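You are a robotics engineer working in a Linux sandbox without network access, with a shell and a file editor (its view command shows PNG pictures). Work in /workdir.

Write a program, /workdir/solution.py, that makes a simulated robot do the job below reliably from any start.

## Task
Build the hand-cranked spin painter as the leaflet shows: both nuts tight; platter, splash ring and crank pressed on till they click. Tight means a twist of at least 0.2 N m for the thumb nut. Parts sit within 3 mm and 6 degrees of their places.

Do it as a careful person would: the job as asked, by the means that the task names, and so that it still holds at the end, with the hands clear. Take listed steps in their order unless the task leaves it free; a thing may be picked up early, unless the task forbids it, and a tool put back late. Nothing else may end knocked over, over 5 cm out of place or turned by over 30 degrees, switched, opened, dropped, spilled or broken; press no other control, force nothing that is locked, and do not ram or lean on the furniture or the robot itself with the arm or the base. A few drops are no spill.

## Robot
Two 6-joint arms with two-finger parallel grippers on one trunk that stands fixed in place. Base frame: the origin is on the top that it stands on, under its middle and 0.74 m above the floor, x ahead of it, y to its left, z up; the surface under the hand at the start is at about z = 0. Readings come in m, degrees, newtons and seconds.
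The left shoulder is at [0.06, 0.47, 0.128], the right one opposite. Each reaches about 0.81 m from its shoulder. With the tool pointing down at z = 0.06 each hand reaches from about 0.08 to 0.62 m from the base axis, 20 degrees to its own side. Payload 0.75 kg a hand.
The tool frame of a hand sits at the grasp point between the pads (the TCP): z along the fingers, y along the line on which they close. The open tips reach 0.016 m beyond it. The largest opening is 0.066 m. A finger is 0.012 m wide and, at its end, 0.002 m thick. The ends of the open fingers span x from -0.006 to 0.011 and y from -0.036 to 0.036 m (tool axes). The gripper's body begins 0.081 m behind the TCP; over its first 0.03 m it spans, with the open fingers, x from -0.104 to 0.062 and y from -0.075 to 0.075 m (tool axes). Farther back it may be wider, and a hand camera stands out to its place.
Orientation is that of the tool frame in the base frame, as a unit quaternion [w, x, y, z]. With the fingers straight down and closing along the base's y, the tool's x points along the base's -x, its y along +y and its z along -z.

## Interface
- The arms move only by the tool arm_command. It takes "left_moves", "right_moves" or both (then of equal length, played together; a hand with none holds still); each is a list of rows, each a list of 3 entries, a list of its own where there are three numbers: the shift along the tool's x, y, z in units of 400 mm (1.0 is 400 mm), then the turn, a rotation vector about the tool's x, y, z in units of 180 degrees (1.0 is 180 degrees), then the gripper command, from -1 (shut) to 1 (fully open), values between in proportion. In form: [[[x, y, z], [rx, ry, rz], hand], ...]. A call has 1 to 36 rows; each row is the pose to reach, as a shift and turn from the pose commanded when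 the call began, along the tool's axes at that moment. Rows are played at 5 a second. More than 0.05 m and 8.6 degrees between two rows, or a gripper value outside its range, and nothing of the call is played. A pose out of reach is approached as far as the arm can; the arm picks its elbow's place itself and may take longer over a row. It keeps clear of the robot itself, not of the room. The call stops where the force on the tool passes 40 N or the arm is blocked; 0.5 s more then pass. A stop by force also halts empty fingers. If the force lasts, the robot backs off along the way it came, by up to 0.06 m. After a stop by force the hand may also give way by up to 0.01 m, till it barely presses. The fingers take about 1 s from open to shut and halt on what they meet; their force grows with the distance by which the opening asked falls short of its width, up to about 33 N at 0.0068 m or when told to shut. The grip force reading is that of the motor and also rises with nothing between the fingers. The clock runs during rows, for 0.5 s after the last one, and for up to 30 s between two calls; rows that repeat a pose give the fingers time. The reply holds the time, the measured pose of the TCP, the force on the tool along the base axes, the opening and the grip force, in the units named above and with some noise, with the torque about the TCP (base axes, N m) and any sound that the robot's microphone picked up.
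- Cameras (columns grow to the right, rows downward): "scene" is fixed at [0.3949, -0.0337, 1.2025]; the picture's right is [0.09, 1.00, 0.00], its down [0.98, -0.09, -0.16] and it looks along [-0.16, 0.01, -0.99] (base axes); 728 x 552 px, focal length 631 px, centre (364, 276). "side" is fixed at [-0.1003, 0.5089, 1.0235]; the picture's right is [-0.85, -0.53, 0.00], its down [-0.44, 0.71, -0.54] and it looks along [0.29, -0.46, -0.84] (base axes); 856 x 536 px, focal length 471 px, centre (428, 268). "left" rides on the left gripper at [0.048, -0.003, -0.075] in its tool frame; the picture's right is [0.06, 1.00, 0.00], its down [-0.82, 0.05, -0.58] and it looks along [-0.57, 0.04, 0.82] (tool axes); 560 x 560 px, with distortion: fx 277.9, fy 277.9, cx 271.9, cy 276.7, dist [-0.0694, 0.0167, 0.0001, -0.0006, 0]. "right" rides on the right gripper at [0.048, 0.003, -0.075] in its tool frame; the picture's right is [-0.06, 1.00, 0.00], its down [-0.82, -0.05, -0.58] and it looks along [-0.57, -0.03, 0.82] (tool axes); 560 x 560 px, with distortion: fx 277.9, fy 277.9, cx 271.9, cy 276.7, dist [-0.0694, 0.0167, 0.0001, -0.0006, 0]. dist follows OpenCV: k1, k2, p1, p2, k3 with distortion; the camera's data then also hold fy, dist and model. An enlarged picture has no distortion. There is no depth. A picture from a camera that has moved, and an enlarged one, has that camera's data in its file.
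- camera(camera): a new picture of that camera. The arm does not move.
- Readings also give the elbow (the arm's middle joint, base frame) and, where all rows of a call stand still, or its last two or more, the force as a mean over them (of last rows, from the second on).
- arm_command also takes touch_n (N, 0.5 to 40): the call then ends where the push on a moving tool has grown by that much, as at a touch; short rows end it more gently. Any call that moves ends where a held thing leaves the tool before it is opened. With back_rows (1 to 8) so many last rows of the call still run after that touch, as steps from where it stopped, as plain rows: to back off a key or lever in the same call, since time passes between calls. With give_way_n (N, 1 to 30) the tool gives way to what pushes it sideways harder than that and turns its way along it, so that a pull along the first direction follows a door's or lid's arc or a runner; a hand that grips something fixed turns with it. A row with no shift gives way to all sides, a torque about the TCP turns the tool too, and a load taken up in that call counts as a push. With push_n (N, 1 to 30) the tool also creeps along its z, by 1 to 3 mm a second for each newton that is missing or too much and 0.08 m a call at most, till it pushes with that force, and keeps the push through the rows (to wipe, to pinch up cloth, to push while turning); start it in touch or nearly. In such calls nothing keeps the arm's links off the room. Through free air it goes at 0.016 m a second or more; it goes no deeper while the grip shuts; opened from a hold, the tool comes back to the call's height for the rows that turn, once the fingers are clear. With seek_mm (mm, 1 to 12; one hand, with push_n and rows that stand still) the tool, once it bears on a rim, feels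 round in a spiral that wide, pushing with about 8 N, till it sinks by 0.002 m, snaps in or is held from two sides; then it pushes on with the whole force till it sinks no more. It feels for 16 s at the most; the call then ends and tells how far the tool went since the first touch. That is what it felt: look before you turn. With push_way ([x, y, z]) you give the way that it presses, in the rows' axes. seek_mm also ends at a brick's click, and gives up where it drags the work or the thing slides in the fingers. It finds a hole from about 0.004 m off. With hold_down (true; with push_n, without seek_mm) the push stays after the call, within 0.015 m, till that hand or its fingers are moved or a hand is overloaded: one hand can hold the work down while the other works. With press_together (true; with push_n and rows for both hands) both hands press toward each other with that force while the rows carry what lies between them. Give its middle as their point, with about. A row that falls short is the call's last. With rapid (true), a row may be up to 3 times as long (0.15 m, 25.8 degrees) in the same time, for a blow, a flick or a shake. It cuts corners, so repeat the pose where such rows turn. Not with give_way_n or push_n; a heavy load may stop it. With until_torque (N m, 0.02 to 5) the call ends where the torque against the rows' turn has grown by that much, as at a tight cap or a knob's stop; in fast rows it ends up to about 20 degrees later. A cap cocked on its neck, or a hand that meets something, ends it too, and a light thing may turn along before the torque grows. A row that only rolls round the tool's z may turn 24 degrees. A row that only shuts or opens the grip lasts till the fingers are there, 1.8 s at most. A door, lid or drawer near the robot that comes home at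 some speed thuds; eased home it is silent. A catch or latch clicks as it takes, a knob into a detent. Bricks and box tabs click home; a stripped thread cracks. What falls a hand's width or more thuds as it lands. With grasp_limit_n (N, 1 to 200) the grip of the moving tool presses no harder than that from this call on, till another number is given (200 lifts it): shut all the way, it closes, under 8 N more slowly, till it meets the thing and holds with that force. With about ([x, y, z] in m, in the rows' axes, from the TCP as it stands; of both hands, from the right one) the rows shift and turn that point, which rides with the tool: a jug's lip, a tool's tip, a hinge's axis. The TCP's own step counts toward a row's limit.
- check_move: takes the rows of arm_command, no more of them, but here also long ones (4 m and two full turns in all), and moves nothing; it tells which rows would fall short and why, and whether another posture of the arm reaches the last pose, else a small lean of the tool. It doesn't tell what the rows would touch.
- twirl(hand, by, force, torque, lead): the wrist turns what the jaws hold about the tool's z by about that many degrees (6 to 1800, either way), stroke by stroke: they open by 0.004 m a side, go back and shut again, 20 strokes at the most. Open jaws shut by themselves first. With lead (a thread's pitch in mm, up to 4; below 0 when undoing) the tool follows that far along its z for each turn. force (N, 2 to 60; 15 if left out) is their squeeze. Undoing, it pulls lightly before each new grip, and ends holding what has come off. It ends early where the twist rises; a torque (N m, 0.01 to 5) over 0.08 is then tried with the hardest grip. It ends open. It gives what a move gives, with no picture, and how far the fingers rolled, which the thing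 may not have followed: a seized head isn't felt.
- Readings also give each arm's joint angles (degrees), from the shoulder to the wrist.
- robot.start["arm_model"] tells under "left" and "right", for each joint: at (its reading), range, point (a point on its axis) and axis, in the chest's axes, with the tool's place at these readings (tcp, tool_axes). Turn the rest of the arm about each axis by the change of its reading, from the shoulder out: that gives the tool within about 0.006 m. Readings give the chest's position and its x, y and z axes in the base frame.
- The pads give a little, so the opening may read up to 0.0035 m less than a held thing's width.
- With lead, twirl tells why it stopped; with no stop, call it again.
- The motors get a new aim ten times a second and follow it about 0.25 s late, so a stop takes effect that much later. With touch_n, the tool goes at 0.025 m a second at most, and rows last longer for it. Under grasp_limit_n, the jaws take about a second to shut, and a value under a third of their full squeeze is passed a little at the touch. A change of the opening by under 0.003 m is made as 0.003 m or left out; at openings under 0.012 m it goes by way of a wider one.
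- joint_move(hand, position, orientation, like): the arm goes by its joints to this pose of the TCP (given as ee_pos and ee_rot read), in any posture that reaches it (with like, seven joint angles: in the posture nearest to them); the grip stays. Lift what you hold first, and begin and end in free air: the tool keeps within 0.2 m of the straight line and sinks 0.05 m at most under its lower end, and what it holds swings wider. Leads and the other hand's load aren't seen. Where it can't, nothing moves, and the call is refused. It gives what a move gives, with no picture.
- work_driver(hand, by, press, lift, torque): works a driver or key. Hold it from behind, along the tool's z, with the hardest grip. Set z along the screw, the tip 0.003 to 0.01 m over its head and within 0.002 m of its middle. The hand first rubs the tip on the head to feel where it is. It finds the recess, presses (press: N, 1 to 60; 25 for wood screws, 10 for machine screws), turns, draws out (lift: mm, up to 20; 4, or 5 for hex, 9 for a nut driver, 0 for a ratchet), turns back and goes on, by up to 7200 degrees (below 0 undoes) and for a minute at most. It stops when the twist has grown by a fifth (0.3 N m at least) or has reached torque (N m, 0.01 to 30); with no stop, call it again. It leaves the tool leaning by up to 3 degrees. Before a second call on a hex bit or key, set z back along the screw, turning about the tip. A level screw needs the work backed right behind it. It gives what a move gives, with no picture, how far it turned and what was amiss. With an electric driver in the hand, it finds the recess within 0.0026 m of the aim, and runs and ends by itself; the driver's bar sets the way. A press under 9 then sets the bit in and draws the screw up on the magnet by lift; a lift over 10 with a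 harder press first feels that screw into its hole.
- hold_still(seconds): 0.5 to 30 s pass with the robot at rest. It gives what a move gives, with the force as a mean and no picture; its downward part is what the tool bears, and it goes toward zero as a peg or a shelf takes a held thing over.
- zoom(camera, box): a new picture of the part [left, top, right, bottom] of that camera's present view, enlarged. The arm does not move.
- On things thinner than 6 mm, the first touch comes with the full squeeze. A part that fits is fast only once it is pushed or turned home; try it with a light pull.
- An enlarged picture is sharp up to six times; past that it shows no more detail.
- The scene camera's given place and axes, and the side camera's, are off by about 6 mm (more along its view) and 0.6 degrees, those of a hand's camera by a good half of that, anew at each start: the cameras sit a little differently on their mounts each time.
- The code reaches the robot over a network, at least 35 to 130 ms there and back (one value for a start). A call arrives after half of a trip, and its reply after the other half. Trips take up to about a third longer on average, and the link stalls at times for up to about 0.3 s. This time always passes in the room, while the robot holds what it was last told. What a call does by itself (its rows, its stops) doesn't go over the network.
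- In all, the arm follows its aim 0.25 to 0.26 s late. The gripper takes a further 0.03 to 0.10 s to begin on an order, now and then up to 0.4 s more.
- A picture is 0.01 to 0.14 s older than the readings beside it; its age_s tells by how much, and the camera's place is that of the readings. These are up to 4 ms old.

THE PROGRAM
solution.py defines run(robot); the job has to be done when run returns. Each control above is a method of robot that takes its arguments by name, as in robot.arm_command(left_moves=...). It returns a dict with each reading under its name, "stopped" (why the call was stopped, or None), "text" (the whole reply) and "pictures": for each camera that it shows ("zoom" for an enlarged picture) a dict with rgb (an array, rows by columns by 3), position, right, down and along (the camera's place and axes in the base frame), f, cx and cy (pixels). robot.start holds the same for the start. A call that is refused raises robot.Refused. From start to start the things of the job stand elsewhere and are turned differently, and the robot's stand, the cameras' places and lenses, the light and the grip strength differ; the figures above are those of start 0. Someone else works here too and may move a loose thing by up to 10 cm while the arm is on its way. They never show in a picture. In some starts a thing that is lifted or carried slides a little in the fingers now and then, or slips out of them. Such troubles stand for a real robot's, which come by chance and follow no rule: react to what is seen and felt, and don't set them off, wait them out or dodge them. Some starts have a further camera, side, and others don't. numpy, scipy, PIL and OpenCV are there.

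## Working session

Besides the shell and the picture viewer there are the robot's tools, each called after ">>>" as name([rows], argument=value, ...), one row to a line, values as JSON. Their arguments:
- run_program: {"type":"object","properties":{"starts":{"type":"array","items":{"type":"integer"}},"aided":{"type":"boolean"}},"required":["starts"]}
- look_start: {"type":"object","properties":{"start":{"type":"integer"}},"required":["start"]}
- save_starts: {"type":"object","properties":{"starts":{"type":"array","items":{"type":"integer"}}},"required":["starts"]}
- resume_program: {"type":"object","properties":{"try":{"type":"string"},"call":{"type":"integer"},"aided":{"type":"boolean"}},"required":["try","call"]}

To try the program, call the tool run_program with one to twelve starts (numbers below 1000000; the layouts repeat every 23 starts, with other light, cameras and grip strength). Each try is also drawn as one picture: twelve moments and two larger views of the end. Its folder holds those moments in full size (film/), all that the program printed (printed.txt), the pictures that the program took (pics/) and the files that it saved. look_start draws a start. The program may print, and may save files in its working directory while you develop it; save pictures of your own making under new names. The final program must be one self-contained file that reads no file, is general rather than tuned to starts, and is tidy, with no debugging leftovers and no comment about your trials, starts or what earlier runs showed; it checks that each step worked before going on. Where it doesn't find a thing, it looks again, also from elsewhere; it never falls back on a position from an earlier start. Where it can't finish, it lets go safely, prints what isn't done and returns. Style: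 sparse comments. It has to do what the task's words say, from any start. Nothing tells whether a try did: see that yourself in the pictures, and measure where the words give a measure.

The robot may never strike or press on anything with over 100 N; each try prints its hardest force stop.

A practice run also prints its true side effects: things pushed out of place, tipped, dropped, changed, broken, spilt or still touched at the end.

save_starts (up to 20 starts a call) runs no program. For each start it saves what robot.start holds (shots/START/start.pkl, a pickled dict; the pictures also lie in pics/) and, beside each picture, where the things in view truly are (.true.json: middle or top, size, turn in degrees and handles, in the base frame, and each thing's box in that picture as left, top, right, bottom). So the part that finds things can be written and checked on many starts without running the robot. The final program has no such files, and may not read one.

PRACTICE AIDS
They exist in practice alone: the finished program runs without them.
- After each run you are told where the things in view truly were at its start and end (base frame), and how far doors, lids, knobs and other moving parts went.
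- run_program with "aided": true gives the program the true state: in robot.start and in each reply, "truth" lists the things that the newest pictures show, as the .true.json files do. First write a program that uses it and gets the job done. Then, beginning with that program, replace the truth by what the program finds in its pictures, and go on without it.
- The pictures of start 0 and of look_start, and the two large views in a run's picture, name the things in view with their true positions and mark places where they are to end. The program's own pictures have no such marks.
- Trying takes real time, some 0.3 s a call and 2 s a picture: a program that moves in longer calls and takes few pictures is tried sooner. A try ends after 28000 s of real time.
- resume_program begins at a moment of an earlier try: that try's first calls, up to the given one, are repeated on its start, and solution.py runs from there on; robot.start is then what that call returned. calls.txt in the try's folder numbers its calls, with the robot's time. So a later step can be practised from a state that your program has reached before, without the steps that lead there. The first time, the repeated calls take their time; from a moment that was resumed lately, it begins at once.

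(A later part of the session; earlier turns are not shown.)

```bash
cd /workdir; cat src/f_find.py; cat src/e_kinds.py
```

```text
# ---------------------------------------------------------------- finding parts

# Brightness, red over green and green over blue, as logarithms against the table: middle and tolerance.
PAINTS = {
    "table": ((-0.1, 0.0, 0.0), (0.7, 0.1, 0.12)),
    "white": ((0.1, -0.15, -0.26), (0.7, 0.13, 0.15)),
    "cream": ((0.1, -0.13, -0.22), (0.7, 0.13, 0.13)),
    "black": ((-1.1, -0.11, -0.2), (0.85, 0.14, 0.17)),
    "sheen": ((-0.6, -0.14, -0.25), (1.1, 0.14, 0.18)),
    "brown": ((-0.65, 0.05, -0.13), (0.55, 0.13, 0.13)),
    "brass": ((-0.2, 0.03, 0.5), (0.9, 0.3, 0.36)),
    "bronze": ((-1.2, 0.12, 0.5), (0.6, 0.25, 0.35)),
    "yellow": ((-0.25, 0.0, 0.95), (0.8, 0.22, 0.5)),
    "red": ((-0.55, 0.72, -0.25), (0.8, 0.35, 0.25)),
    "blue": ((-0.75, -0.47, -0.57), (0.9, 0.28, 0.28)),
    "pink": ((-0.2, 0.33, -0.42), (0.8, 0.27, 0.22)),
    "green": ((-0.6, -0.42, 0.15), (0.9, 0.28, 0.28)),
}
WORK_AREA = np.array([[-0.14, -0.76], [0.74, 0.62]])


def table_tone(picture):
    spots = np.mgrid[0:0.5:0.01, -0.5:0.5:0.01, 0:1].reshape(3, -1).T
    tones = sample(picture.tones, picture.project(spots[in_sight(picture, spots, picture.blinds)]))
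    return np.median(tones[(tones[:, 0] - tones[:, 2] > 0.15) & (tones[:, 1] > np.log(80))], 0)


def painted(picture, paint, points=None):
    """Where a picture has a paint's colour: at these points, or as a mask."""
    tones = picture.tones if points is None else sample(picture.tones, picture.project(points))
    middle, tolerance = np.float32(PAINTS[paint])
    mix = np.float32([[1 / 3, 1, 0], [1 / 3, -1, 1], [1 / 3, 0, -1]])
    return ((((tones - picture.table) @ mix - middle) / tolerance) ** 2).sum(-1) < 1


def colour_share(kind, T, picture, others=()):
    points = np.concatenate([apply(T @ solid.at, solid.core) for solid in kind.coloured])
    knob = placed(kind.solids[len(kind.coloured):], T) if kind is CRANK else []
    seen = in_sight(picture, points, [*others, *picture.blinds, *knob])
    return np.any([painted(picture, paint, points[seen]) for paint in kind.paints], 0).mean() if seen.sum() > 3 else 0.0


def patches(mask, least):
    contours, nesting = cv2.findContours(mask.astype(np.uint8), cv2.RETR_CCOMP, cv2.CHAIN_APPROX_SIMPLE)
    return [c for k, c in enumerate(contours) if nesting[0, k, 3] < 0 and cv2.contourArea(c) > least]


def blobs(picture, paint):
    """Outlines of the patches of a paint, and of the lumps into which they part at their necks."""
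    mask = cv2.morphologyEx(painted(picture, paint).astype(np.uint8), cv2.MORPH_OPEN, np.ones((2, 2), np.uint8))
    wholes = patches(mask, 30)
    depth = cv2.distanceTransform(cv2.fillPoly(mask, wholes, 1), cv2.DIST_L2, 5)
    found = [cv2.convexHull(c).astype(np.float32) for c in wholes]
    for neck in (2, 4, 8, 14, 24, 40):
        lumps = patches(depth > neck, neck)
        for whole in wholes:
            own = [c for c in lumps if cv2.pointPolygonTest(whole, c[0, 0].tolist(), False) >= 0]
            if len(own) > 1:
                found += [cv2.convexHull(np.float32(c + circle(neck, 12)).reshape(-1, 2)) for c in own]
        wholes = lumps
    return found


def centroid(polygon):
    m = cv2.moments(polygon)
    return np.array([m["m10"], m["m01"]]) / max(m["m00"], 1e-9)


def guesses(kind, rests, blob, picture, count=6):
    """Poses in which a part would look about like this patch of colour."""
    area, middle = cv2.contourArea(blob), centroid(blob)
    found = []
    for rest in rests:
        points = apply(rest, kind.coloured_hull)
        height = points[:, 2].mean()
        spot = picture.ground(middle, height)[0] * (1, 1, 0)
        if np.any(spot[:2] < WORK_AREA[0]) or np.any(spot[:2] > WORK_AREA[1]):
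            continue
        span = kind.period if abs(rest[2, 2]) > 0.97 else 2 * np.pi
        trials = []
        for yaw in np.arange(0, span, 7.5 * DEG) if span > np.pi / 4 else [0.0]:
            T = shift(*spot) @ turn(2, yaw) @ shift(*-points.mean(0)[:2])
            shape = cv2.convexHull(picture.project(apply(T, points)).astype(np.float32))
            own, off = cv2.contourArea(shape), middle - centroid(shape)
            if not 0.15 < area / (own + 1) < 4:
                break
            both = cv2.intersectConvexConvex(shape + np.float32(off), blob)[0]
            T[:2, 3] += (spot - picture.ground(middle - off, height)[0])[:2]
            trials.append((both / (own + area - both), T @ rest))
        found += [trial for k, trial in enumerate(trials)
                  if trial[0] >= max(0.45, trials[k - 1][0], trials[(k + 1) % len(trials)][0])]
    found.sort(key=lambda trial: -trial[0])
    return [T for share, T in found[:count] if share > found[0][0] - 0.15]


def upright(T):
    return T[2, 2] > 0.97


def judge(kind, T, picture, reach, others=(), depth=0.0, tilt=0.0):
    """Fits a resting part near a pose. Returns the pose and how well its edges and its colour agree, from 0 to 1."""
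    if kind.perched(T):
        depth, tilt = max(depth, 4 * MM * (norm(T[:3, 3] - picture.eye) < 0.3)), tilt or 10 * DEG
    level = abs(T[2, 2]) > 0.7
    swing = kind.period / 2 if level and kind.period < 2 else (10 if kind.radius > 0.1 else 16) * DEG
    tilts = np.minimum(tilt, 20 * MM / np.ptp(kind.hull, axis=0)[1::-1])
    T, edges = match(kind.solids, T, picture, [reach, reach, depth, *tilts, swing], T if level and tilt else None, others)
    if len(others):
        shown, whole = (len(outline(placed(kind.solids, T), picture, covers)[0]) for covers in (others, ()))
        edges *= min(1.0, 2.5 * shown / (whole + 1))
    return T, edges, colour_share(kind, T, picture, others)


class Relief:
    """The upper faces of some parts, storey by storey, for working out how a dropped part would lie on them."""

    FLOORS = np.array([0, 18, 40, 61, 90]) * MM
    CEILINGS = np.array([15, 34, 57, 88, 140]) * MM
    CELL = 2.5 * MM

    def __init__(self, parts):
        self.parts = parts

    def maps(self):
        maps = np.zeros((len(self.FLOORS), 500, 700))
        for part in self.parts:
            points = apply(part.T, part.kind.surface)
            points = points[np.all([solid.distance(points + 2 * MM * UP) > 0.2 * MM for solid in part.solids], 0)]
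            for heights, ceiling in zip(maps, self.CEILINGS):
                np.maximum.at(heights, self.cells(points), points[:, 2] * (points[:, 2] < ceiling))
        return maps

    def allows(self, kind, T):
        """Whether a part can lie at this pose: neither in the air nor inside something."""
        if not kind.perched(T):
            return True
        points = apply(T, kind.surface[::3])
        gaps = [solid.distance(points).min() for part in self.parts for solid in part.solids]
        return abs(min([points[:, 2].min(), *gaps])) < 5 * MM

    def mimics(self, kind, T, eye):
        """Whether a perched part would, from the eye, just cover a known one of its colour and about its size."""
        ray = unit(apply(T, kind.middle) - eye)
        return kind.perched(T) and any(
            norm(np.cross(apply(part.T, part.kind.middle) - eye, ray)) < kind.radius for part in self.parts
            if part.kind.paints == kind.paints and 0.5 < part.kind.radius / kind.radius < 2
            and (part.fitted or part.kind is not kind))

    def cells(self, points):
        return tuple(((points[:, :2] - WORK_AREA[0] + 0.1) / self.CELL).astype(int).clip(0, (499, 699)).T)

    def perches(self, kind, poses, eye):
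        """Poses on top of other things in which a part is seen from the eye about where it is at one of these."""
        found = []
        for T, (floor, heights) in itertools.product(poses, zip(self.FLOORS, self.maps)):
            U, ray, rise = T, apply(T, kind.middle) - eye, floor - apply(T, kind.hull)[:, 2].min()
            for _ in range(5):
                U = shift(*ray * rise / ray[2]) @ U
                middle = apply(U, kind.middle)
                points = apply(U, kind.middle + (kind.surface - kind.middle) * (0.94, 0.94, 1))
                needs = np.c_[(points - middle)[:, :2], heights[self.cells(points)] - points[:, 2]]
                planes = ConvexHull(needs, qhull_options="QJ").equations
                planes = planes[planes[:, 2] >= min(0.2, planes[:, 2].max())]
                plane = planes[(planes[:, 3] / planes[:, 2]).argmax()]
                U, rise = nudge(shift(*middle), [0, 0, 0, *0.8 * np.cross(UP, plane[:3])]) @ U, -plane[3] / plane[2]
            if kind.perched(U) and norm(rotvec(U @ inv(T))) < 50 * DEG and not any(alike(kind, U, V) for V in found):
                found.append(U)
        return found


def sightings(picture, kinds, upset, screens, relief, hints):
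    """Parts that a picture shows: by their patches of colour, and by their edges alone near some hinted poses."""
    found = {paint: blobs(picture, paint) for paint in {paint for kind in kinds for paint in kind.paints}}
    for kind in kinds:
        starts = [(T, 16 * MM) for T in hints.get(kind, ())]
        for blob in itertools.chain(*map(found.get, kind.paints)):
            poses = guesses(kind, kind.rests + kind.falls * (kind in upset), blob, picture)
            poses += relief.perches(kind, poses, picture.eye) if kind in upset else []
            starts += [(T, 4 * MM + 0.12 * kind.radius) for T in poses]
        for guess, reach in starts:
            whole = in_sight(picture, apply(guess, kind.coloured_hull), [*screens, *picture.blinds]).mean()
            sharp = 2 * kind.radius * picture.f / norm(guess[:3, 3] - picture.eye)
            if whole > 0.7 and sharp > 13:
                T, edges, colour = judge(kind, guess, picture, reach, screens if whole < 1 else ())
                score = edges * min(1.0, colour / 0.7)
                if score > 0.3 and relief.allows(kind, T) and not relief.mimics(kind, T, picture.eye):
                    yield kind, T, score * min(1.0, sharp / 30)


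def tumbled(kind, T, picture):
    """Poses, of any tilt and height, that fit a patch of colour about where a picture shows a part at T."""
    spot = tuple(picture.project(apply(T, kind.middle)))
    near = [blob for paint in kind.paints for blob in blobs(picture, paint) if cv2.pointPolygonTest(blob, spot, True) > -15]
    spins = (0, 90, 180, 270) if kind.period > np.pi else (0,)
    rests = [shift(z=floor * MM) @ kind.toppled(tilt, spin)
             for tilt in range(0, 181, 15) for spin in spins for floor in range(0, 70, 9)]
    return [U for blob in sorted(near, key=cv2.contourArea)[-3:] for U in guesses(kind, rests, blob, picture, 12)]


def rummage(kind, poses, picture, others, dice):
    """Fits a part that may lie anyhow: round after round, the best fits so far are jolted and fitted again."""
    fits = []
    for _ in range(8):
        fits += [judge(kind, T, picture, 3 * MM, others, 4 * MM, 5 * DEG) for T in poses]
        fits.sort(key=lambda fit: -fit[1] * (fit[2] > 0.2))
        if fits[0][1] > 0.65:
            break
        poses = [nudge(T @ shift(*kind.middle), jolt * (MM, MM, 2 * MM, 5 * DEG, 5 * DEG, 12 * DEG)) @ T
                 for T, _, _ in fits[:5] for jolt in dice.normal(size=(3, 6))]
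    return fits[0]


def lookalikes(kind, T, picture):
    """All resting poses in which a part covers the same spot of a picture as it does at T."""
    middle = kind.hull.mean(0)
    uv = picture.project(apply(T, middle))
    for rest in kind.rests + kind.falls:
        for yaw in np.arange(0, kind.period or 1 if abs(rest[2, 2]) > 0.97 else 2 * np.pi, 24 * DEG):
            turned = apply(turn(2, yaw) @ rest, middle)
            yield flat(*picture.ground(uv, turned[2])[0] - turned, yaw) @ rest


def alike(kind, a, b):
    turned = wrap(yaw_of(a) - yaw_of(b), kind.period) if kind.period > np.pi / 4 else 0
    return norm(a[:3, 3] - b[:3, 3]) < 7 * MM and a[:3, 2] @ b[:3, 2] > 0.97 and abs(turned) < 20 * DEG


def ranked(seen):
    """The sightings, best first, each scored together with those that agree with it."""
    scored = []
    for kind, T, score in seen:
        support = sorted((s for other, U, s in seen if other is kind and alike(kind, T, U)), reverse=True)
        scored.append((kind, T, score + 0.25 * sum(support[1:4])))
    return sorted(scored, key=lambda sighting: -sighting[2])


def find_leaflet(pictures):
    """The foot of the leaflet: the pose at which the pictures show the sheet's outline, with paper inside it."""
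    sheet = apply(turn(1, 30 * DEG), np.mgrid[0:1, -0.2:0.201:0.02, 0.01:0.3:0.02].reshape(3, -1).T)

    def merit(T, picture):
        points = apply(T, sheet)
        seen = in_sight(picture, points, picture.blinds)
        paper = (painted(picture, "white", points) * 1.0 - painted(picture, "table", points)) @ seen / len(sheet)
        return refine(LEAFLET, T, [picture], T, np.array([0.01, 0.01, 0, 0, 0, DEG]))[1] * seen.mean() + 0.4 * paper

    starts = np.mgrid[0.4:0.66:0.05, -0.3:0.25:0.06, 0:1].reshape(3, -1).T
    fits = [match(LEAFLET, shift(*start), pictures[0], [0.035, 0.04, 0, 0, 0, 4 * DEG])[0] for start in starts]
    return max(fits, key=lambda T: sum(merit(T, picture) for picture in pictures))


# ---------------------------------------------------------------- the kit

SMALL, MEDIUM, LARGE, POST = -58.8, -13.5, 66.8, 145.0
ON_FACE, ON_RIM, ON_HEAD = (0, 0), (90, 0), (180, 0)


def lying(height, slope=0.0, side=1):
    return shift(z=height * MM) @ turn(1, slope * DEG) @ turn(0, side * np.pi / 2)


class Kind:
    """A sort of part: z up from its underside, x along it. It looks alike every `period` degrees.

    `rests` are the poses in which it is laid out, `falls` those (tilt, spin) in which it may end on the table.
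    """

    def __init__(self, name, paints, solids, period=0, rests=(), coloured=None, falls=()):
        self.name, self.paints, self.solids, self.period = name, paints.split(), solids, period * DEG
        self.coloured = solids[:coloured]
        points = hull(self.coloured)
        self.coloured_hull = points[ConvexHull(points).vertices]
        self.rests = list(rests) or [np.eye(4)]
        self.hull = hull(solids)
        self.height, self.radius = self.hull[:, 2].max(), norm(self.hull[:, :2]).max()
        self.falls = [self.toppled(*fall) for fall in falls]
        self.surface = np.concatenate([solid.surface() for solid in solids])
        self.middle = self.surface.mean(0)

    def toppled(self, tilt, spin):
        T = turn(1, tilt * DEG) @ turn(2, spin * DEG)
        return shift(z=-apply(T, self.hull)[:, 2].min()) @ T

    def perched(self, T):
        """Whether a part at this pose must be lying on something other than the table or its own rest."""
        return not any(abs(T[2, 3] - rest[2, 3]) < 3 * MM and abs(tilt_of(T) - tilt_of(rest)) < 6 * DEG
                       for rest in self.rests + self.falls)


def gear(count, *steps):
    heights = [10] + [top for _, top in steps]
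    return [Round(1.25 * count + 2.3, 0, 10, count=count)] + [
        Round(radius, low, top, bevel=1) for (radius, top), low in zip(steps, heights)]


BASE = Kind("base", "brown", [Block((-165, -62.3, 0), (165, 62.3, 16.5))]
            + [Round(3, 18, 47, bevel=1, x=x) for x in (SMALL, MEDIUM, LARGE)]
            + [Round(4, 18, 76, bevel=1, x=x) for x in (-POST, POST)], 360, coloured=1)
COLLAR = Kind("axle collar", "white", [Round(10, 0, 8, bore=3.35)], falls=[ON_RIM])
SMALL_GEAR = Kind("small gear", "blue", gear(12, (9.95, 26), (5.9, 50), (4, 60)), 30, falls=[(105, 0)])
MEDIUM_GEAR = Kind("medium gear", "red", gear(24, (10, 26)), 15)
LARGE_GEAR = Kind("large gear", "yellow", gear(40, (12, 26), (7, 40), (4, 52)), 9)
SPACER = Kind("long spacer", "black", [Round(11, 0, 35, bore=4.45)], falls=[ON_RIM])
BRIDGE = Kind("bridge plate", "white", [Block((-163, -24, 0), (163, 24, 8), [(-POST, 4.7), (POST, 4.7), (LARGE, 7.7)]),
                                        Round(12, 8, 17, bore=6.6, x=SMALL)], 360, [shift(z=12 * MM), np.eye(4)], 1)
WASHER = Kind("washer", "white", [Round(12, 0, 2, bore=4.35)], 0, [shift(z=13 * MM)], falls=[ON_FACE])
NUT = Kind("thumb nut", "brass bronze", [
    Round(13.1, 4.3, 13.3).showing((polygon(13, 12, 15), 4.3), (polygon(13, 12, 15), 13.3), (circle(4.3), 13.3)),
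    Round(8, 0, 4.3).showing((circle(8), 0.3), (circle(4.3), 0.3))], 30, coloured=1, falls=[ON_RIM, ON_HEAD])
TUB = Kind("splash tub", "pink", [Round(62, 0, 56, bore=58.85), Round(58.85, 0, 4, bore=15), Round(15.7, 4, 11, bore=12.55)])
PLATTER = Kind("platter", "black sheen", [
    Round(39.4, 12, 14.8).showing((polygon(39.4, 20), 14.5), (polygon(38.4, 20), 15.8)),
    Block((-16.4, -16.4, 15.8), (16.4, 16.4, 25)).showing(
        (polygon(16.4, 4, 45), 15.8), (polygon(16.4, 4, 45), 25), (polygon(15.3, 4, 45), 26.7)),
    Round(8, 0, 12)], 90, coloured=2, falls=[(21, spin) for spin in (0, 22, 45, 68)])
CANVAS = Kind("small blank canvas", "cream", [Block((-24.9, -24.9, 0), (24.9, 24.9, 17.4))], 90)
RING = Kind("splash ring", "white", [
    Round(66.1, 0, 9.2, bore=46.2).showing((circle(66.1), 9.2), (circle(46.2), 6.2)),
    Round(49.4, 9.2, 22.4, bore=46.2).showing((circle(49.4), 22.4), (circle(46.2), 22.4))])
CRANK = Kind("crank", "green", [Round(12, 0, 14, bore=4.15), Block((10, -6.3, 0), (45.8, 6.3, 7)),
                                Round(8, 7, 33.4, bevel=1.8, x=38)], 360,
             [lying(12, 6), lying(12, 6, -1), np.eye(4)], 2)
WASHER_REST = Kind("washer rest", "brown", [Block((-45, -16, 0), (45, 16, 5))]
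                   + [Block((x - 5, -16, 5), (x + 5, 16, 13)) for x in (-26, 26)], 180)
BRIDGE_REST = Kind("bridge rest", "brown", [Block((-94, -8, 0), (94, 8, 4))]
                   + [Block((x - 6, -22, 0), (x + 6, 22, 12)) for x in (-100, 100)], 180)
LEAFLET = placed([Block((0, -210, 0), (0.5, 210, 305))], turn(1, 30 * DEG))


class Grip:
    """Where the fingertips pinch a part (mm), and the part's width there.

    With a roll they come from its side. With `squares`, closing them turns the part's faces onto the pads.
    """

    def __init__(self, width, z, x=0.0, y=0.0, yaws=(0, 180), force=200, rolls=(0,), pitch=60, squares=False):
        self.width, self.force, self.opening = width * MM, force, min((width + 12) * MM, Arm.OPEN)
        self.height, self.squares = z * MM, squares
        self.tools = [shift(x * MM, y * MM, z * MM) @ turn(0, roll * DEG) @ turn(2, yaw * DEG)
                      @ tool_pose((4 * MM * np.sin(lean), 0, 5 * MM * abs(np.sin(lean))), 0, lean) @ inv(PINCH)
                      for roll in rolls for yaw in yaws for lean in np.arange(-pitch, pitch + 1, 10) * DEG]

    def fits(self, width):
        return max(self.width - 4.5 * MM, 0.8 * MM) < width < self.width + 3 * MM


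def sideways(width, z, x=0.0, up=1):
    """A grip across a round part that lies on its side."""
    return Grip(width, z, x=x, y=-4 * up, yaws=[90, -90], rolls=[-90 * up], pitch=20)


GRIPS = {
    COLLAR: [Grip(20, 2.8, yaws=[0]), sideways(20, 4)],
    SMALL_GEAR: [Grip(19.9, 15, yaws=[0, 15]), sideways(19.9, 20)],
    MEDIUM_GEAR: [Grip(20, 14, yaws=[0])],
    LARGE_GEAR: [Grip(24, 14, yaws=[0])],
    SPACER: [Grip(22, 20, yaws=[0]), sideways(22, 17.5)],
    BRIDGE: [Grip(48, 1.5)],
    WASHER: [Grip(24, -2.5, yaws=[0])],
    NUT: [Grip(26, 2.5, x=-3.5, yaws=[0], pitch=0), Grip(26, 3, yaws=[0]), Grip(26, 10.5, yaws=[0], rolls=[180]),
          sideways(26, 8)],
    TUB: [Grip(31.4, 5.5, yaws=[0])],
    PLATTER: [Grip(33.4, 17.5, yaws=[0]), Grip(33.4, 17.5, yaws=[0], rolls=[-17, 17], pitch=30, squares=True)],
    CANVAS: [Grip(49.8, 5, yaws=[0], force=12)],
    RING: [Grip(3.2, 11, y=47.8)],
    CRANK: [Grip(24, 5), Grip(16, 22, x=38, yaws=[90, -90]), sideways(16, 22, 38), sideways(16, 22, 38, -1),
            *(Grip(14, 7, y=-5 * up, rolls=np.array([-90, -75, -105]) * up, pitch=40, squares=True) for up in (1, -1))],
}


class Seat:
    """A part's place on the base (mm): where it ends, at what height it meets its host, and how far off it may be then.

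    `lean` is how far the hand may lean there, in degrees.
    """

    def __init__(self, kind, x, z, mouth, host=BASE, play=1.1, lean=62, yaw=0, period=None):
        self.kind, self.host, self.depth, self.play, self.lean = kind, host, (mouth - z) * MM, play * MM, lean * DEG
        self.at, self.period = flat(x * MM, 0, z * MM, yaw * DEG), period * DEG if period else kind.period


SEATS = [*(Seat(COLLAR, x, 18, 47) for x in (SMALL, MEDIUM, LARGE)),
         Seat(SMALL_GEAR, SMALL, 26, 47), Seat(MEDIUM_GEAR, MEDIUM, 26, 47), Seat(LARGE_GEAR, LARGE, 26, 47),
         *(Seat(SPACER, x, 18, 76) for x in (-POST, POST)),
         Seat(BRIDGE, 0, 53, 77),
         *(Seat(WASHER, x, 61, 76) for x in (-POST, POST)),
         *(Seat(NUT, x, 63, 76, lean=5) for x in (-POST, POST)),
         Seat(TUB, SMALL, 61, 70, BRIDGE, play=0.65), Seat(PLATTER, SMALL, 75.7, 86, SMALL_GEAR, lean=15),
         Seat(CANVAS, SMALL, 91, 102.5, PLATTER), Seat(RING, SMALL, 111, 117, TUB, lean=15, yaw=90, period=180),
         Seat(CRANK, LARGE, 66, 78, LARGE_GEAR, lean=15)]
KIT = collections.Counter([BASE, *(seat.kind for seat in SEATS)])
STACKS = {WASHER: WASHER_REST, BRIDGE: BRIDGE_REST}
MESHES = {MEDIUM_GEAR: SMALL_GEAR, LARGE_GEAR: MEDIUM_GEAR}
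```

```bash
cd /workdir; cat src/i_hands.py; cat src/g_room.py
```

```text
# ---------------------------------------------------------------- handling parts

def equivalent(kind, goal, T):
    """The pose nearest to T in which a part looks as it does at the goal."""
    D = inv(goal) @ T
    angle = np.arctan2(D[1, 0] - D[0, 1], D[0, 0] + D[1, 1])
    return goal @ turn(2, angle - wrap(angle, kind.period) if kind.period else angle)


def excess(kind, T, goal):
    """How far the highest point of a part at T stands over where it would at the goal."""
    return (apply(T, kind.hull) - apply(equivalent(kind, goal, T), kind.hull))[:, 2].max()


class Handling(Survey):
    """Takes parts, carries them and lets them go."""

    def __init__(self, robot):
        super().__init__(robot)
        self.held = self.hold = self.grip = self.pinch = None
        self.origins = {}

    @property
    def carried(self):
        """The pose of the part in the hand."""
        return self.active.tool() @ self.hold

    def close_up(self, kind, T, margin):
        points = apply(T, kind.hull)
        middle = (points.min(0) + points.max(0)) / 2
        return self.hand_view(self.active, middle, norm(points - middle).max() + margin)

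    def forget(self, part):
        self.room.parts.remove(part)
        self.missed.append(part)

    def recognise(self, part):
        """The pose of a loose part as seen from close by, or None."""
        kind, upset, relief = part.kind, part.kind in self.upset, self.relief(part)
        others = [solid for other in relief.parts for solid in other.solids]
        picture = self.close_up(kind, part.T, 12 * MM)
        depth = 3 * MM * (picture.T[2, 2] > -0.6)
        best = first = judge(kind, part.T, picture, 8 * MM, others, depth)

        def merit(fit):
            T, edges, colour = fit
            return edges * (colour > 0.2 or edges > 0.6) + 0.1 * (fit is first) + 0.1 * relief.allows(kind, T)

        if best[1] < (0.7 if upset else 0.55):
            poses = list(lookalikes(kind, part.T, picture))
            poses += relief.perches(kind, poses, picture.eye) if upset else []
            best = max([best, *(judge(kind, T, picture, 6 * MM, others, depth) for T in poses)], key=merit)
        if upset and best[1] < 0.6:
            poses = [best[0], *tumbled(kind, part.T, self.hand_view(self.active))]
            freer = rummage(kind, poses, picture, others, self.room.dice)
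        else:
            freer = judge(kind, best[0], picture, 3 * MM, others, 6 * MM, 10 * DEG * upset)
        T, edges, colour = freer if freer[1] > best[1] + (0.03 if kind.perched(best[0]) else 0.12) else best
        dbg('inspect', kind.name, pose(T), '%.2f %.2f' % (edges, colour), 'perched %s' % relief.allows(kind, T) if kind.perched(T) else '')
        least = 0.7 if colour < 0.2 else 0.42 if relief.allows(kind, T) else 0.6
        return T if edges > least and not relief.mimics(kind, T, picture.eye) else None

    def inspect(self, part):
        """Measures a loose part; one that isn't there is forgotten."""
        kind, T = part.kind, self.recognise(part)
        if T is None:
            self.forget(part)
            raise Failed(f"the {kind.name} was not where it had been seen")
        T = equivalent(kind, T, part.T)
        change = norm(difference(T, part.T) * (0, 0, 20, 1, 1, 0.5))
        part.T, part.score = T, max(part.score, 1.0)
        if change > 0.2:
            part.score = 2.5
            raise Failed(f"the {kind.name} lies otherwise than it had seemed")

    def approach(self, point, at, within=0.6 * MM):
        """Lowers a frame on the tool to a point in ever shorter steps, on a slant that turns no joint back."""
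        arm, outward = self.active, self.active.outward(point)
        for attempt in range(3):
            slant = 0.15 * outward - 0.1 * np.sign(arm.slack[0]) * np.cross(UP, outward)
            if attempt:
                arm.glide(point + 12 * MM * (UP + slant), at)
            for _ in range(14):
                height = (arm.tool() @ at)[2, 3] - point[2]
                if height > 3.5 * MM and arm.force[2] > 9:
                    raise Failed("the hand met something on its way down")
                if height < 0.8 * MM or height < 3.5 * MM and arm.force[2] > 5:
                    break
                height = max(0.0, height - np.clip(0.4 * height, 2.2 * MM, 20 * MM))
                arm.glide(point + height * UP + min(height, 15 * MM) * slant, at)
                dbg('   approach', ((arm.tool() @ at)[:3, 3] - point) / MM, arm.force)
            if norm((arm.tool() @ at)[:2, 3] - point[:2]) < within:
                break

    def lower(self, point, step, force=4.0):
        """Lowers the held part to a point, or until it bears on something."""
        arm, free = self.active, np.clip(self.active.force[2], -1, 2)
        for _ in range(int(abs(self.carried[2, 3] - point[2]) / step) + 5):
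            height = self.carried[2, 3] - point[2]
            if height < 0.6 * MM or arm.force[2] > free + force:
                break
            arm.glide(point + max(0.0, height - step) * UP, self.hold)
            dbg('   lower', (self.carried[:3, 3] - point) / MM, arm.force)

    def lift(self, height):
        arm = self.active
        top = (arm.tool() @ PINCH)[:3, 3] + height * UP
        if arm.force[2] > 5 or arm.adrift:
            arm.relax()
        try:
            arm.glide(top, PINCH)
        except Failed:
            arm.travel([self.room.via(arm, arm.q, arm.tool()[2, 3] + height, None)])

    def take(self, plan):
        arm, part = plan.arm, plan.part
        kind, G = part.kind, inv(part.T) @ plan.pick.tool
        rise = pick_rise(kind, part.T, G)
        self.go(arm, plan.pick.hover, plan.grip.opening)
        self.inspect(part)
        if norm(difference(part.T @ G, arm.tool())[3:]) > 2 * DEG:
            self.go(arm, arm.joints(shift(z=rise) @ part.T @ G))
        self.approach((part.T @ G @ PINCH)[:3, 3], PINCH, 1.5 * MM)
        arm.play([arm.aim] * 3, -1.0, grasp_limit_n=plan.grip.force)
        dbg('grasp width', arm.width, plan.grip.width, arm.reply[arm.side + '_grasp_force'])
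        if not plan.grip.fits(arm.width):
            arm.play([arm.aim] * 2, arm.opening(arm.width + 12 * MM))
            self.forget(part)
            raise Failed(f"the fingers missed the {kind.name}")
        self.room.parts.remove(part)
        self.held, self.grip, self.hold = part, plan.grip, inv(arm.tool()) @ part.T
        self.pinch = (G @ PINCH)[:3, 3]
        if not part.perched:
            self.origins[kind] = part.T
        if plan.grip.squares:
            normal = self.hold[:3, abs(self.hold[1, :3]).argmax()]
            self.hold = nudge(PINCH, [0, 0, 0, *np.cross(normal, [0, np.sign(normal[1]), 0])]) @ self.hold
        self.hold[1, 3] -= apply(self.hold, self.pinch)[1]
        self.lift(max(rise, self.room.rise(part, part.T)))
        if not self.feel():
            raise Failed(f"the {kind.name} is not seen in the fingers")

    def feel(self):
        """Measures how the part lies in the fingers, and tells whether the picture showed it."""
        arm, kind = self.active, self.held.kind
        if not self.grip.fits(arm.width):
            raise Failed(f"the {kind.name} has left the fingers")
        picture = self.close_up(kind, self.carried, 8 * MM)
        tool, fits = arm.tool(picture.joints), []
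        pivot = frame(tool[:3, :3], apply(tool @ self.hold, self.pinch))
        spin = 3 * DEG * (kind.period > 0)
        for slide, swing in ((2 * MM, 3 * DEG), (5 * MM, 8 * DEG), (10 * MM, 20 * DEG)):
            spread = [slide, 2 * MM, slide, 3 * DEG, swing, spin]
            fits.append(match(kind.solids, tool @ self.hold, picture, spread, pivot))
            if fits[-1][1] > 0.6:
                break
        T, score = max(fits, key=lambda fit: fit[1] - 0.1 * (fit is not fits[0]))
        dbg('feel', kind.name, six(difference(inv(tool) @ T, self.hold)), '%.2f' % score, 'width', arm.width)
        seen = score > (0.35 if T is fits[0][0] else 0.48)
        if seen:
            self.hold = inv(tool) @ T
        return seen

    def carry(self, goal, tool, rise, within):
        """Brings the held part down over a pose, with the tool about as planned. Returns that pose."""
        arm, kind = self.active, self.held.kind
        for k in range(4):
            goal = equivalent(kind, goal, tool @ self.hold)
            off = difference(shift(z=rise) @ goal, self.carried)
            dbg('   carry', six(off))
            if k and norm(off[3:]) < within:
                break
            hover = shift(z=rise) @ goal @ inv(self.hold)
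            higher = shift(*12 * MM * (UP + 0.15 * arm.outward(goal[:3, 3]))) @ hover
            self.go(arm, arm.joints(hover), load=placed(kind.solids, self.hold), by=arm.joints(higher))
            self.feel()
        return goal

    def release(self, T, rise):
        arm, part = self.active, self.held
        arm.play([arm.aim] * 2, arm.opening(self.grip.opening))
        part.T, self.held = T, None
        self.room.parts.append(part)
        self.lift(rise)

    def set_down(self, goal, tool):
        goal = self.carry(goal, tool, HOVER, 2 * DEG)
        self.approach(goal[:3, 3] + 3 * MM * UP, self.hold, 3 * MM)
        self.lower(goal[:3, 3] - MM * UP, 2.5 * MM, 2.5)
        goal[:2, 3] = self.carried[:2, 3]
        self.release(goal, pick_rise(self.held.kind, goal, inv(self.hold)))

    def free_hand(self):
        """Lifts the hand clear, and puts what it still holds back where it was, or on a free spot."""
        arm, part, room = self.active, self.held, self.room
        rise = room.rise(part, self.carried) if part else HOVER
        if part and self.grip.fits(arm.width):
            self.lift(rise)
        if not (part and self.grip.fits(arm.width)):
            self.held = None
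            if arm and arm.tool()[2, 3] < 0.15:
                if arm.grip == -1:
                    arm.play([arm.aim] * 2, arm.opening(arm.width + 12 * MM))
                self.lift(rise)
            return None
        with contextlib.suppress(Failed):
            self.feel()
        spots = [flat(*spot, 0.0, yaw_of(self.carried)) for spot in free_spots(room, [arm], part)]
        origin = [self.origins.get(part.kind, part.T)]
        for T in origin * (origin[0] is part.T and not part.perched) + spots + origin:
            options = stances(arm, spun(T, part.kind.period) @ inv(self.hold), HOVER)
            if stance := best_stance(room, arm, options, self.grip.opening, room.obstacles(), 60):
                return self.set_down(T, stance.tool)
        raise Failed(f"there is no place to put the {part.kind.name} down")


# ---------------------------------------------------------------- room and routes

class Part:
    def __init__(self, kind, T, score=1.0):
        self.kind, self.T, self.score, self.fitted = kind, T, score, False

    @property
    def solids(self):
        return placed(self.kind.solids, self.T)

    @property
    def footprint(self):
        return footprint(apply(self.T, self.kind.hull))

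    @property
    def perched(self):
        return not self.fitted and self.kind.perched(self.T)

    @property
    def support(self):
        """The kind of rest that must be under the part for it to lie at its height, if any."""
        return STACKS.get(self.kind) if self.T[2, 3] > 4 * MM and not self.perched else None


def footprint(points):
    return cv2.convexHull((points[:, :2] / MM).astype(np.float32))


def overlap(a, b):
    return cv2.intersectConvexConvex(a, b)[0] / min(cv2.contourArea(a), cv2.contourArea(b))


class Room:
    """What stands on the table, and ways for an arm to get past it."""

    SHEET = np.mgrid[0:1, -0.21:0.211:0.015, 0:0.31:0.015].reshape(3, -1).T
    TENT = np.r_[apply(turn(1, 30 * DEG), SHEET), apply(shift(0.305) @ turn(1, -30 * DEG), SHEET)]
    CRUISE = 0.085

    def __init__(self, arms):
        self.parts, self.leaflet, self.spread = [], None, [0.0]
        self.tried = []
        feet = [shift(*arm.shoulder[:2]) for arm in arms]
        self.feet = [[Round(50, 0, 70)], *([Round(118, 0, 15).moved(T)] for T in feet)]
        pole = Round(28, 0, 450).moved(shift(z=0.08) @ turn(1, -20 * DEG))
        self.body = hull([*sum(self.feet, []), pole, *(Round(70, 15, 110).moved(T) for T in feet)])
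        self.dice = np.random.default_rng(0)

    def solids(self, *skip):
        return [solid for part in self.parts if part not in skip for solid in part.solids]

    def taken(self):
        """Footprints of the robot and the leaflet."""
        return [footprint(hull(foot)) for foot in self.feet] + [footprint(apply(self.leaflet, self.TENT))]

    def rise(self, part, T):
        """How far over a pose a part has to be to be clear of what stands in or under it."""
        points = hull(self.solids(part))
        inside = box(*np.array([part.kind.hull.min(0) - UP, part.kind.hull.max(0) + UP]) / MM).moved(T).distance(points) < 0
        return HOVER + max(0.0, points[inside, 2].max(initial=0) - T[2, 3]) * upright(T)

    def obstacles(self, *skip):
        """Points, each with the distance to keep from it."""
        groups = [(self.body, 5 * MM)] + [(apply(part.T, part.kind.hull), 0) for part in self.parts if part not in skip]
        if self.leaflet is not None:
            groups.append((apply(self.leaflet, self.TENT), np.minimum(0.17 * self.TENT[:, 2], 14 * MM)))
        return np.concatenate([np.c_[points, np.full(len(points), pad)] for points, pad in groups])

    def wall_room(self, arm, shoulder, corners):
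        """How far arm and hand keep from the walls that may stand beyond the shoulder, the outermost part and the leaflet."""
        side = np.sign(arm.shoulder[1])
        outermost = max(side * arm.shoulder[1] - 0.02, *(side * y for y in self.spread))
        return min(outermost + 0.11 - (side * corners[:, 1]).max(),
                   outermost + 0.132 - (side * apply(shoulder, UPPER_ARM.hull)[:, 1]).max(),
                   1.0 if self.leaflet is None else self.leaflet[0, 3] + 0.205 - corners[:, 0].max())

    def pace(self, arm, q):
        """How far a row may take the tool on its way to these joints: less near a wall."""
        shoulder, _, _, tool = arm.frames(q)
        return 0.035 if self.wall_room(arm, shoulder, hull(placed(HAND, tool))) > 0.025 else 0.014

    def clearance(self, arm, q, width, obstacles, load=()):
        """The least room, up to 3 cm, round arm, hand and load; the table is not counted."""
        shoulder, elbow, _, tool = arm.frames(q)
        hand = placed([*HAND, *fingers(width), *load], tool)
        near = obstacles[norm(obstacles[:, :3] - tool[:3, 3]) < 0.26]
        high = obstacles[obstacles[:, 2] > 0.15]
        gaps = [(solid.distance(near[:, :3]) - near[:, 3]).min(initial=0.03) for solid in hand]
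        gaps.append((FOREARM.moved(elbow).distance(high[:, :3]) - high[:, 3]).min(initial=0.03))
        corners = hull(hand[:len(HAND)])
        wall = self.wall_room(arm, shoulder, corners)
        return min(*gaps, arm.shoulder_room(q), max(wall, 4 * wall), corners[:, 2].min() - 7 * MM)

    @staticmethod
    def via(arm, q, height, radius):
        """Joints for the tool raised to a height and, as asked or as needed, drawn in towards the shoulder."""
        T = arm.tool(q)
        T[2, 3] = max(T[2, 3], height)
        out = (T[:3, 3] - arm.shoulder) * (1, 1, 0)
        pulls = (norm(out) - radius if radius else 0) + np.arange(0, 0.3, 0.01)
        options = arm.joints(np.array([shift(*-pull * unit(out)) for pull in pulls]) @ T)
        return options[np.isfinite(options[:, 0]).argmax()]

    def route(self, arm, goal, width, load=()):
        """Waypoints from where the arm is to some joints: up, across at cruising height and down, or round about."""
        obstacles, ends = self.obstacles(), np.array([arm.q, goal])
        tools, hand = arm.tool(ends), hull([*fingers(width), *load])
        at_ends = np.array([self.clearance(arm, q, width, obstacles, load) for q in ends])
        lows = np.array([apply(T, hand)[:, 2].min() for T in tools])

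        def spare(q):
            T = arm.tool(q)
            away = T[:3, 3] - tools[:, :3, 3]
            over = apply(T, hand)[:, 2].min() - min(self.CRUISE, *(lows + 2 * (norm(away[:, :2]) - 0.025).clip(0)))
            wanted = min(18 * MM, *(at_ends - 2 * MM + 0.15 * norm(away)))
            return over + 8 * MM if over < -8 * MM else self.clearance(arm, q, width, obstacles, load) - wanted

        heights = self.CRUISE + (tools[:, 2, 3] - lows).max() + np.array([0, 0.035, 0.07, 0.11, 0.16])
        usual = [self.via(arm, q, *way) for q in ends for way in itertools.product(heights, (None, 0.45, 0.33))]
        for count, allowance in ((0, 0), (60, 0), (200, -4 * MM)):
            others = ends + self.dice.normal(size=(count, 2, 6)) * (9, 10, 13, 0, 12, 30) * DEG
            stops = [q for q in [*usual, *others.reshape(-1, 6)] if arm.allows(q) and spare(q) >= allowance]
            way = shortest_way(arm, np.array([*ends, *stops]), lambda q: spare(q) >= allowance)
            if way is not None:
                return way
        raise Failed("there is no clear way for the arm")


def shortest_way(arm, stops, free):
    """The shortest chain of stops from the first to the second along which all joints are free, or None."""
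    tips = arm.tool(stops)[:, :3, 3]
    lengths = norm(tips - tips[:, None]) + 0.08 * abs(stops - stops[:, None]).max(-1) + 0.02
    clear = functools.cache(lambda a, b: all(map(free, arm.rows([stops[b]], stops[a], 0.02))))
    for _ in range(300):
        before, chain = dijkstra(lengths, indices=0, return_predecessors=True)[1], [1]
        if before[1] < 0:
            return None
        while chain[0]:
            chain.insert(0, before[chain[0]])
        legs = [sorted(leg) for leg in zip(chain, chain[1:])]
        a, b = next((leg for leg in legs if not clear(*leg)), (0, 0))
        if a == b:
            return list(stops[chain[1:]])
        lengths[a, b] = lengths[b, a] = 0
    return None


Stance = collections.namedtuple("Stance", "cost tool hover")
Plan = collections.namedtuple("Plan", "cost part goal seat arm grip pick place")
HOVER = 0.022
SURE, LIKELY = 0.75, 0.52
LEAN = 62 * DEG


def spun(T, period):
    """All poses in which a part looks as it does at T."""
    return T @ turn(2, np.arange(0, 2 * np.pi - 1e-3, period or 15 * DEG))


def stances(arm, tools, rise, lean=LEAN):
    """The usable ones of these tool poses, cheapest first, with the joints that hover over each."""
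    tools = tools[(-tools[:, 2, 2] > np.cos(lean)) & (abs(tools[:, 2, 1]) < 0.45)]
    if not len(tools):
        return []
    q, hover = arm.joints(tools), arm.joints(shift(z=rise) @ tools)
    leans = np.arccos(np.clip(-tools[:, 2, 2], -1, 1))
    costs = (leans / (15 * DEG)) ** 2 + ((50 - hover[:, 2] / DEG).clip(0) / 14) ** 2 + (q[:, 5] / (130 * DEG)) ** 4
    usable = np.isfinite(costs) & (hover[:, 2] > 22 * DEG)
    return sorted((Stance(*s) for s in zip(costs[usable], tools[usable], hover[usable])), key=lambda s: s.cost)


def best_stance(room, arm, options, width, obstacles, bound):
    best = Stance(bound, None, None)
    for stance in options:
        if stance.cost >= best.cost:
            break
        gap = min(room.clearance(arm, q, width, obstacles) for q in (arm.joints(stance.tool), stance.hover))
        tried = sum(norm(difference(stance.tool, T) * (20, 20, 20, 1, 1, 0.5)) < 0.15 for T in room.tried)
        cost = stance.cost + (max(0.0, 10 * MM - gap) / (5 * MM)) ** 2 + 2 * tried ** 2
        digs = stance.tool[2, 2] > -0.99 and hull(placed(fingers(width)[::2], stance.tool))[:, 2].min() < -2.5 * MM
        if gap > 1.5 * MM and cost < best.cost and not digs:
            best = stance._replace(cost=cost)
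    return best if best.tool is not None else None


def pick_rise(kind, T, G):
    """How far over its grip the hand waits and looks."""
    return HOVER + max(0.0, apply(T, kind.hull)[:, 2].max() - (T @ G @ PINCH)[2, 3])


def plan_carry(room, arms, part, start, goals, seat=None, bound=40.0):
    """The cheapest arm, grip and stances for carrying a part to one of some poses, on a seat or not; or None."""
    kind, obstacles, choices, best = part.kind, room.obstacles(part), [], None
    rise, lean = (room.rise(part, goals[0]), seat.lean) if seat else (HOVER, LEAN)
    for arm, grip in itertools.product(arms, GRIPS[kind][:1] if seat else GRIPS[kind]):
        for G in grip.tools:
            places = stances(arm, goals @ G, rise, lean)
            picks = places and stances(arm, spun(start, kind.period) @ G, pick_rise(kind, start, G))
            if picks:
                choices.append((picks[0].cost + places[0].cost, arm, grip, G, picks, places))
    for least, arm, grip, G, picks, places in sorted(choices, key=lambda choice: choice[0]):
        if least >= bound:
            break
        pick = best_stance(room, arm, picks, grip.opening, obstacles, bound - places[0].cost)
        place = pick and best_stance(room, arm, places, grip.opening, obstacles, bound - pick.cost)
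        if place:
            bound = pick.cost + place.cost
            best = Plan(bound, part, place.tool @ inv(G), seat, arm, grip, pick, place)
    return best


def free_spots(room, arms, part):
    """Some places on the table with room for a part, in easy reach of one arm or of both."""
    spots = np.mgrid[0.08:room.leaflet[0, 3]:0.015, -0.33:0.331:0.015].reshape(2, -1).T
    outlines = room.taken() + [other.footprint for other in room.parts if other is not part]
    gaps = np.array([min(-cv2.pointPolygonTest(outline, tuple(spot / MM), True) for outline in outlines)
                     for spot in spots]) * MM - part.kind.radius
    spots, crowded = spots[gaps > 0.015], ((0.05 - gaps[gaps > 0.015]).clip(0) / 0.02) ** 2
    reach = np.array([((norm(spots - arm.shoulder[:2]) - 0.38) / 0.1) ** 2 for arm in arms])
    chosen = []
    for costs in (*reach, reach.sum(0)):
        few = []
        for spot in spots[np.argsort(costs + crowded)]:
            if len(few) < 3 and all(norm(spot - other) > 0.06 for other in few):
                few.append(spot)
        chosen += few
    return chosen


def plan_relay(room, arms, part, goals, seat, bound):
    """A first carry to a free spot, from which a second one gets the part to its seat; or None."""
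    best = None
    for spot in free_spots(room, arms, part):
        first = plan_carry(room, arms, part, part.T, spun(shift(*spot), 0), None, bound)
        second = first and plan_carry(room, arms, part, first.goal, goals, seat, bound - first.cost)
        if second:
            best = first._replace(cost=first.cost + second.cost)
            bound = best.cost - 0.5
    return best


def plan_turn(room, arms, part, goals, seat, bound):
    """A carry that leaves a fallen part on its side, and so that a hand can then set it upright; or None."""
    best, rest = None, inv(flat(*part.T[:2, 3], 0.0, yaw_of(part.T))) @ part.T
    if part.T[2, 2] < -0.9:
        rest = part.kind.falls[0]
    for spot in free_spots(room, arms, part):
        for T in spun(shift(*spot), 45 * DEG) @ rest:
            first = plan_carry(room, arms, part, part.T, spun(T, part.kind.period), None, bound)
            second = first and (plan_carry(room, arms, part, T, spun(shift(*spot), 0), None, bound - first.cost)
                                or plan_carry(room, arms, part, T, goals, seat, bound - first.cost))
            if second:
                best = first._replace(cost=first.cost + second.cost)
                bound = best.cost - 0.5
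    return best
```

```bash
cd /workdir; sed -n 55,90p runs/053_start95/dbg.txt | cut -c1-160; grep -n -E "TROUBLE|====|DROP|drop" runs/053_start95/dbg.txt | cut -c1-150 | head -70; ls runs/053_start95 | head -30; cat /tmp/v3.py; cat dev/s6.py
```

```text
  14       fit 53 find_leaflet pic 1 (18.16 -16.41 0.00 | 0.00 0.00 0.24) 0.43
  14       fit 54 find_leaflet pic 1 (22.57 45.44 0.00 | 0.00 0.00 2.94) 0.33
  14       fit 55 find_leaflet pic 1 (-34.56 43.10 0.00 | 0.00 0.00 -0.64) 0.44
  14       fit 56 find_leaflet pic 1 (-34.83 -15.42 0.00 | 0.00 0.00 -1.43) 0.45
  14       fit 57 find_leaflet pic 1 (37.28 -28.57 0.00 | 0.00 0.00 -0.89) 0.26
  14       fit 58 find_leaflet pic 1 (-34.42 6.58 0.00 | 0.00 0.00 -0.89) 0.23
  14       fit 59 find_leaflet pic 1 (-29.87 35.04 0.00 | 0.00 0.00 -1.32) 0.31
 139 bridge plate [410.1 16.3 12.0 | -94.7 tilt 0.0] 1.48
 139 splash ring [407.5 303.6 0.0 | 0.0 tilt 0.0] 1.37
 139 base [280.9 -22.2 0.0 | -85.9 tilt 0.0] 1.07
 139 splash tub [247.8 226.2 0.0 | 0.0 tilt 0.0] 1.31
 139 small blank canvas [395.9 426.9 0.0 | 101.8 tilt 0.0] 1.42
 139 platter [275.2 452.5 0.0 | 65.6 tilt 0.0] 1.24
 139 large gear [458.8 -245.8 0.0 | -3.8 tilt 0.0] 1.17
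 139 crank [590.4 -287.4 12.0 | -63.1 tilt 90.0] 1.07
 139 thumb nut [150.8 101.6 0.0 | 2.8 tilt 0.0] 1.36
 139 long spacer [340.1 -253.4 0.0 | 0.0 tilt 0.0] 1.33
 139 long spacer [246.6 -272.6 0.0 | 0.0 tilt 0.0] 1.33
 139 washer [488.0 -148.6 13.0 | 0.0 tilt 0.0] 1.29
 139 washer [498.3 -97.7 13.0 | 0.0 tilt 0.0] 1.25
 139 thumb nut [570.0 352.6 0.0 | -1.3 tilt 0.0] 1.18
 139 medium gear [197.8 -428.4 0.0 | -3.7 tilt 0.0] 0.95
 139 axle collar [91.4 -29.0 0.0 | 0.0 tilt 0.0] 1.15
 139 axle collar [417.5 -423.3 0.0 | 0.0 tilt 0.0] 0.95
 139 small gear [311.1 -323.5 0.0 | 10.6 tilt 0.0] 0.83
 139 axle collar [43.4 -274.5 0.0 | 0.0 tilt 0.0] 0.68
 139 washer rest [493.0 -123.0 0.0 | 78.6 tilt 0.0] 0.47
 139 bridge rest [410.1 16.3 0.0 | -94.7 tilt 0.0] 9.0
 139 ==== seat 0 axle collar real 241 clock 156.5
 139 plan axle collar [417.5 -423.3 0.0 | 0.0 tilt 0.0] direct right 0.1 0.0 0.1 [  9.  14. 114.  -2.  50.  -2.] [ 68.  47.  52.  -1.  79. -37.]
 141       fit 60 track pic 71 (0.94 0.64 0.00 | 0.00 0.00 0.16) 0.68
 142       fit 61 sight pic 72 (-0.00 -0.17 0.00 | 0.00 0.00 -0.00) 0.68
 142 sight (-0.00 -0.17 0.00 | 0.00 0.00 -0.00) 0.68
 144       fit 62 recognise pic 73 (-0.52 0.04 0.00 | 0.00 0.00 0.00) 0.81
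 144       fit 63 recognise pic 73 (0.18 0.05 -0.52 | 0.00 0.00 0.00) 0.86
 144 inspect axle collar [417.0 -423.3 0.0 | 0.0 tilt 0.0] 0.81 1.00 
83: 139 ==== seat 0 axle collar real 241 clock 156.5
146: 192 ==== seat 1 axle collar real 294 clock 202.2
197: 237 ==== seat 2 axle collar real 337 clock 244.6
221: 258 TROUBLE the part slipped out of the fingers 
400: 300 TROUBLE the axle collar lies otherwise than it had seemed 
553: 329 TROUBLE the axle collar was not where it had been seen 
689: 433 TROUBLE the axle collar was not where it had been seen 
876: 539 TROUBLE the fingers missed the axle collar 
1038: 643 TROUBLE the axle collar was not where it had been seen 
1058: 741 TROUBLE no hand can get there 
1078: 838 TROUBLE no hand can get there 
1080: 839 ==== seat 3 small gear real 1494 clock 1010.2
1097: 857 TROUBLE the small gear has left the fingers 
1273: 906 ==== seat 4 medium gear real 1603 clock 1097.5
1325: 952 ==== seat 5 large gear real 1655 clock 1143.7
1376: 996 ==== seat 6 long spacer real 1705 clock 1179.8
1392:1009 TROUBLE the part slipped out of the fingers 
1466:1068 ==== seat 7 long spacer real 1804 clock 1252.2
1527:1117 ==== seat 8 bridge plate real 1864 clock 1299.5
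1596:1171 ==== seat 9 washer real 1940 clock 1350.5
1597:1247 TROUBLE the washer is not found 
1608:1261 TROUBLE the washer lies otherwise than it had seemed 
1619:1276 TROUBLE the washer lies otherwise than it had seemed 
1630:1291 TROUBLE the washer lies otherwise than it had seemed 
1641:1306 TROUBLE the washer lies otherwise than it had seemed 
1652:1321 TROUBLE the washer lies otherwise than it had seemed 
1663:1336 TROUBLE the washer lies otherwise than it had seemed 
1674:1351 TROUBLE the washer lies otherwise than it had seemed 
1676:1353 ==== seat 10 washer real 2531 clock 1722.6
1711:1359 TROUBLE the washer lies otherwise than it had seemed 
1727:1377 TROUBLE the washer lies otherwise than it had seemed 
1755:1396 TROUBLE the washer lies otherwise than it had seemed 
1770:1414 TROUBLE the washer lies otherwise than it had seemed 
1786:1433 TROUBLE the washer lies otherwise than it had seemed 
1802:1451 TROUBLE the washer lies otherwise than it had seemed 
1817:1469 TROUBLE the washer lies otherwise than it had seemed 
1832:1487 TROUBLE the washer lies otherwise than it had seemed 
1834:1489 ==== seat 11 thumb nut real 2861 clock 1919.9
1973:1651 ==== seat 12 thumb nut real 3245 clock 2151.2
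1987:1666 TROUBLE the thumb nut has left the fingers 
2167:1875 ==== seat 13 splash tub real 3747 clock 2471.7
2218:1909 ==== seat 14 platter real 3794 clock 2509.9
2241:1927 TROUBLE the part slipped out of the fingers 
2444:1955 TROUBLE the platter was not where it had been seen 
2622:2024 TROUBLE the platter was not where it had been seen 
2808:2131 TROUBLE the platter was not where it had been seen 
3037:2238 TROUBLE the platter lies otherwise than it had seemed 
3236:2266 TROUBLE the platter was not where it had been seen 
3428:2373 TROUBLE the platter was not where it had been seen 
3636:2476 TROUBLE the platter was not where it had been seen 
calls.txt
ck_0_139.pkl
ck_10_1353.pkl
ck_11_1489.pkl
ck_12_1651.pkl
ck_13_1875.pkl
ck_14_1909.pkl
ck_1_192.pkl
ck_2_237.pkl
ck_3_839.pkl
ck_4_906.pkl
ck_5_952.pkl
ck_6_996.pkl
ck_7_1068.pkl
ck_8_1117.pkl
ck_9_1171.pkl
ck_g10_1489.pkl
ck_g14_2478.pkl
ck_g2_839.pkl
ck_g9_1353.pkl
ck_x_2478.pkl
dbg.txt
film
film.png
fits.pkl
log.pkl
pics
printed.txt
solution.py
truths.pkl
import sys
exec(open('/workdir/dev/lib.py').read())
ws=loadck(sys.argv[1],sys.argv[2])
print('leaflet',pose(ws.room.leaflet),'upset',[k.name for k in ws.upset])
for p in ws.room.parts: print(p.kind.name,pose(p.T),round(p.score,2),'F'*p.fitted,'perched'*p.perched)
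"""s6.py run ck kindname first last : take_stock on the pictures of these calls"""
import sys
exec(open('/workdir/dev/lib.py').read())
run,ck,name,first,last=sys.argv[1:6]; kind=KN[name]; ws=loadck(run,ck); ws.upset.add(kind)
ws.room.parts=[p for p in ws.room.parts if p.fitted or p.kind is not kind]
ps=[p for p in shots(run,ws,int(first),int(last)) if p.source in ws.fixed]; t=time.time()
_s=sightings; found=[]
def sightings(picture,*a):
    for s in _s(picture,*a):
        found.append((picture,s)); yield s
ws.take_stock(ps,[kind]); print('%.0f s'%(time.time()-t),len(ps),'pictures')
for p,s in sorted(found,key=lambda f:-f[1][2])[:12]: print(p.call,pose(s[1]),'%.2f'%s[2])
for p in ws.room.parts:
    if p.kind is kind and not p.fitted: print('KEPT',pose(p.T),round(p.score,2))
```

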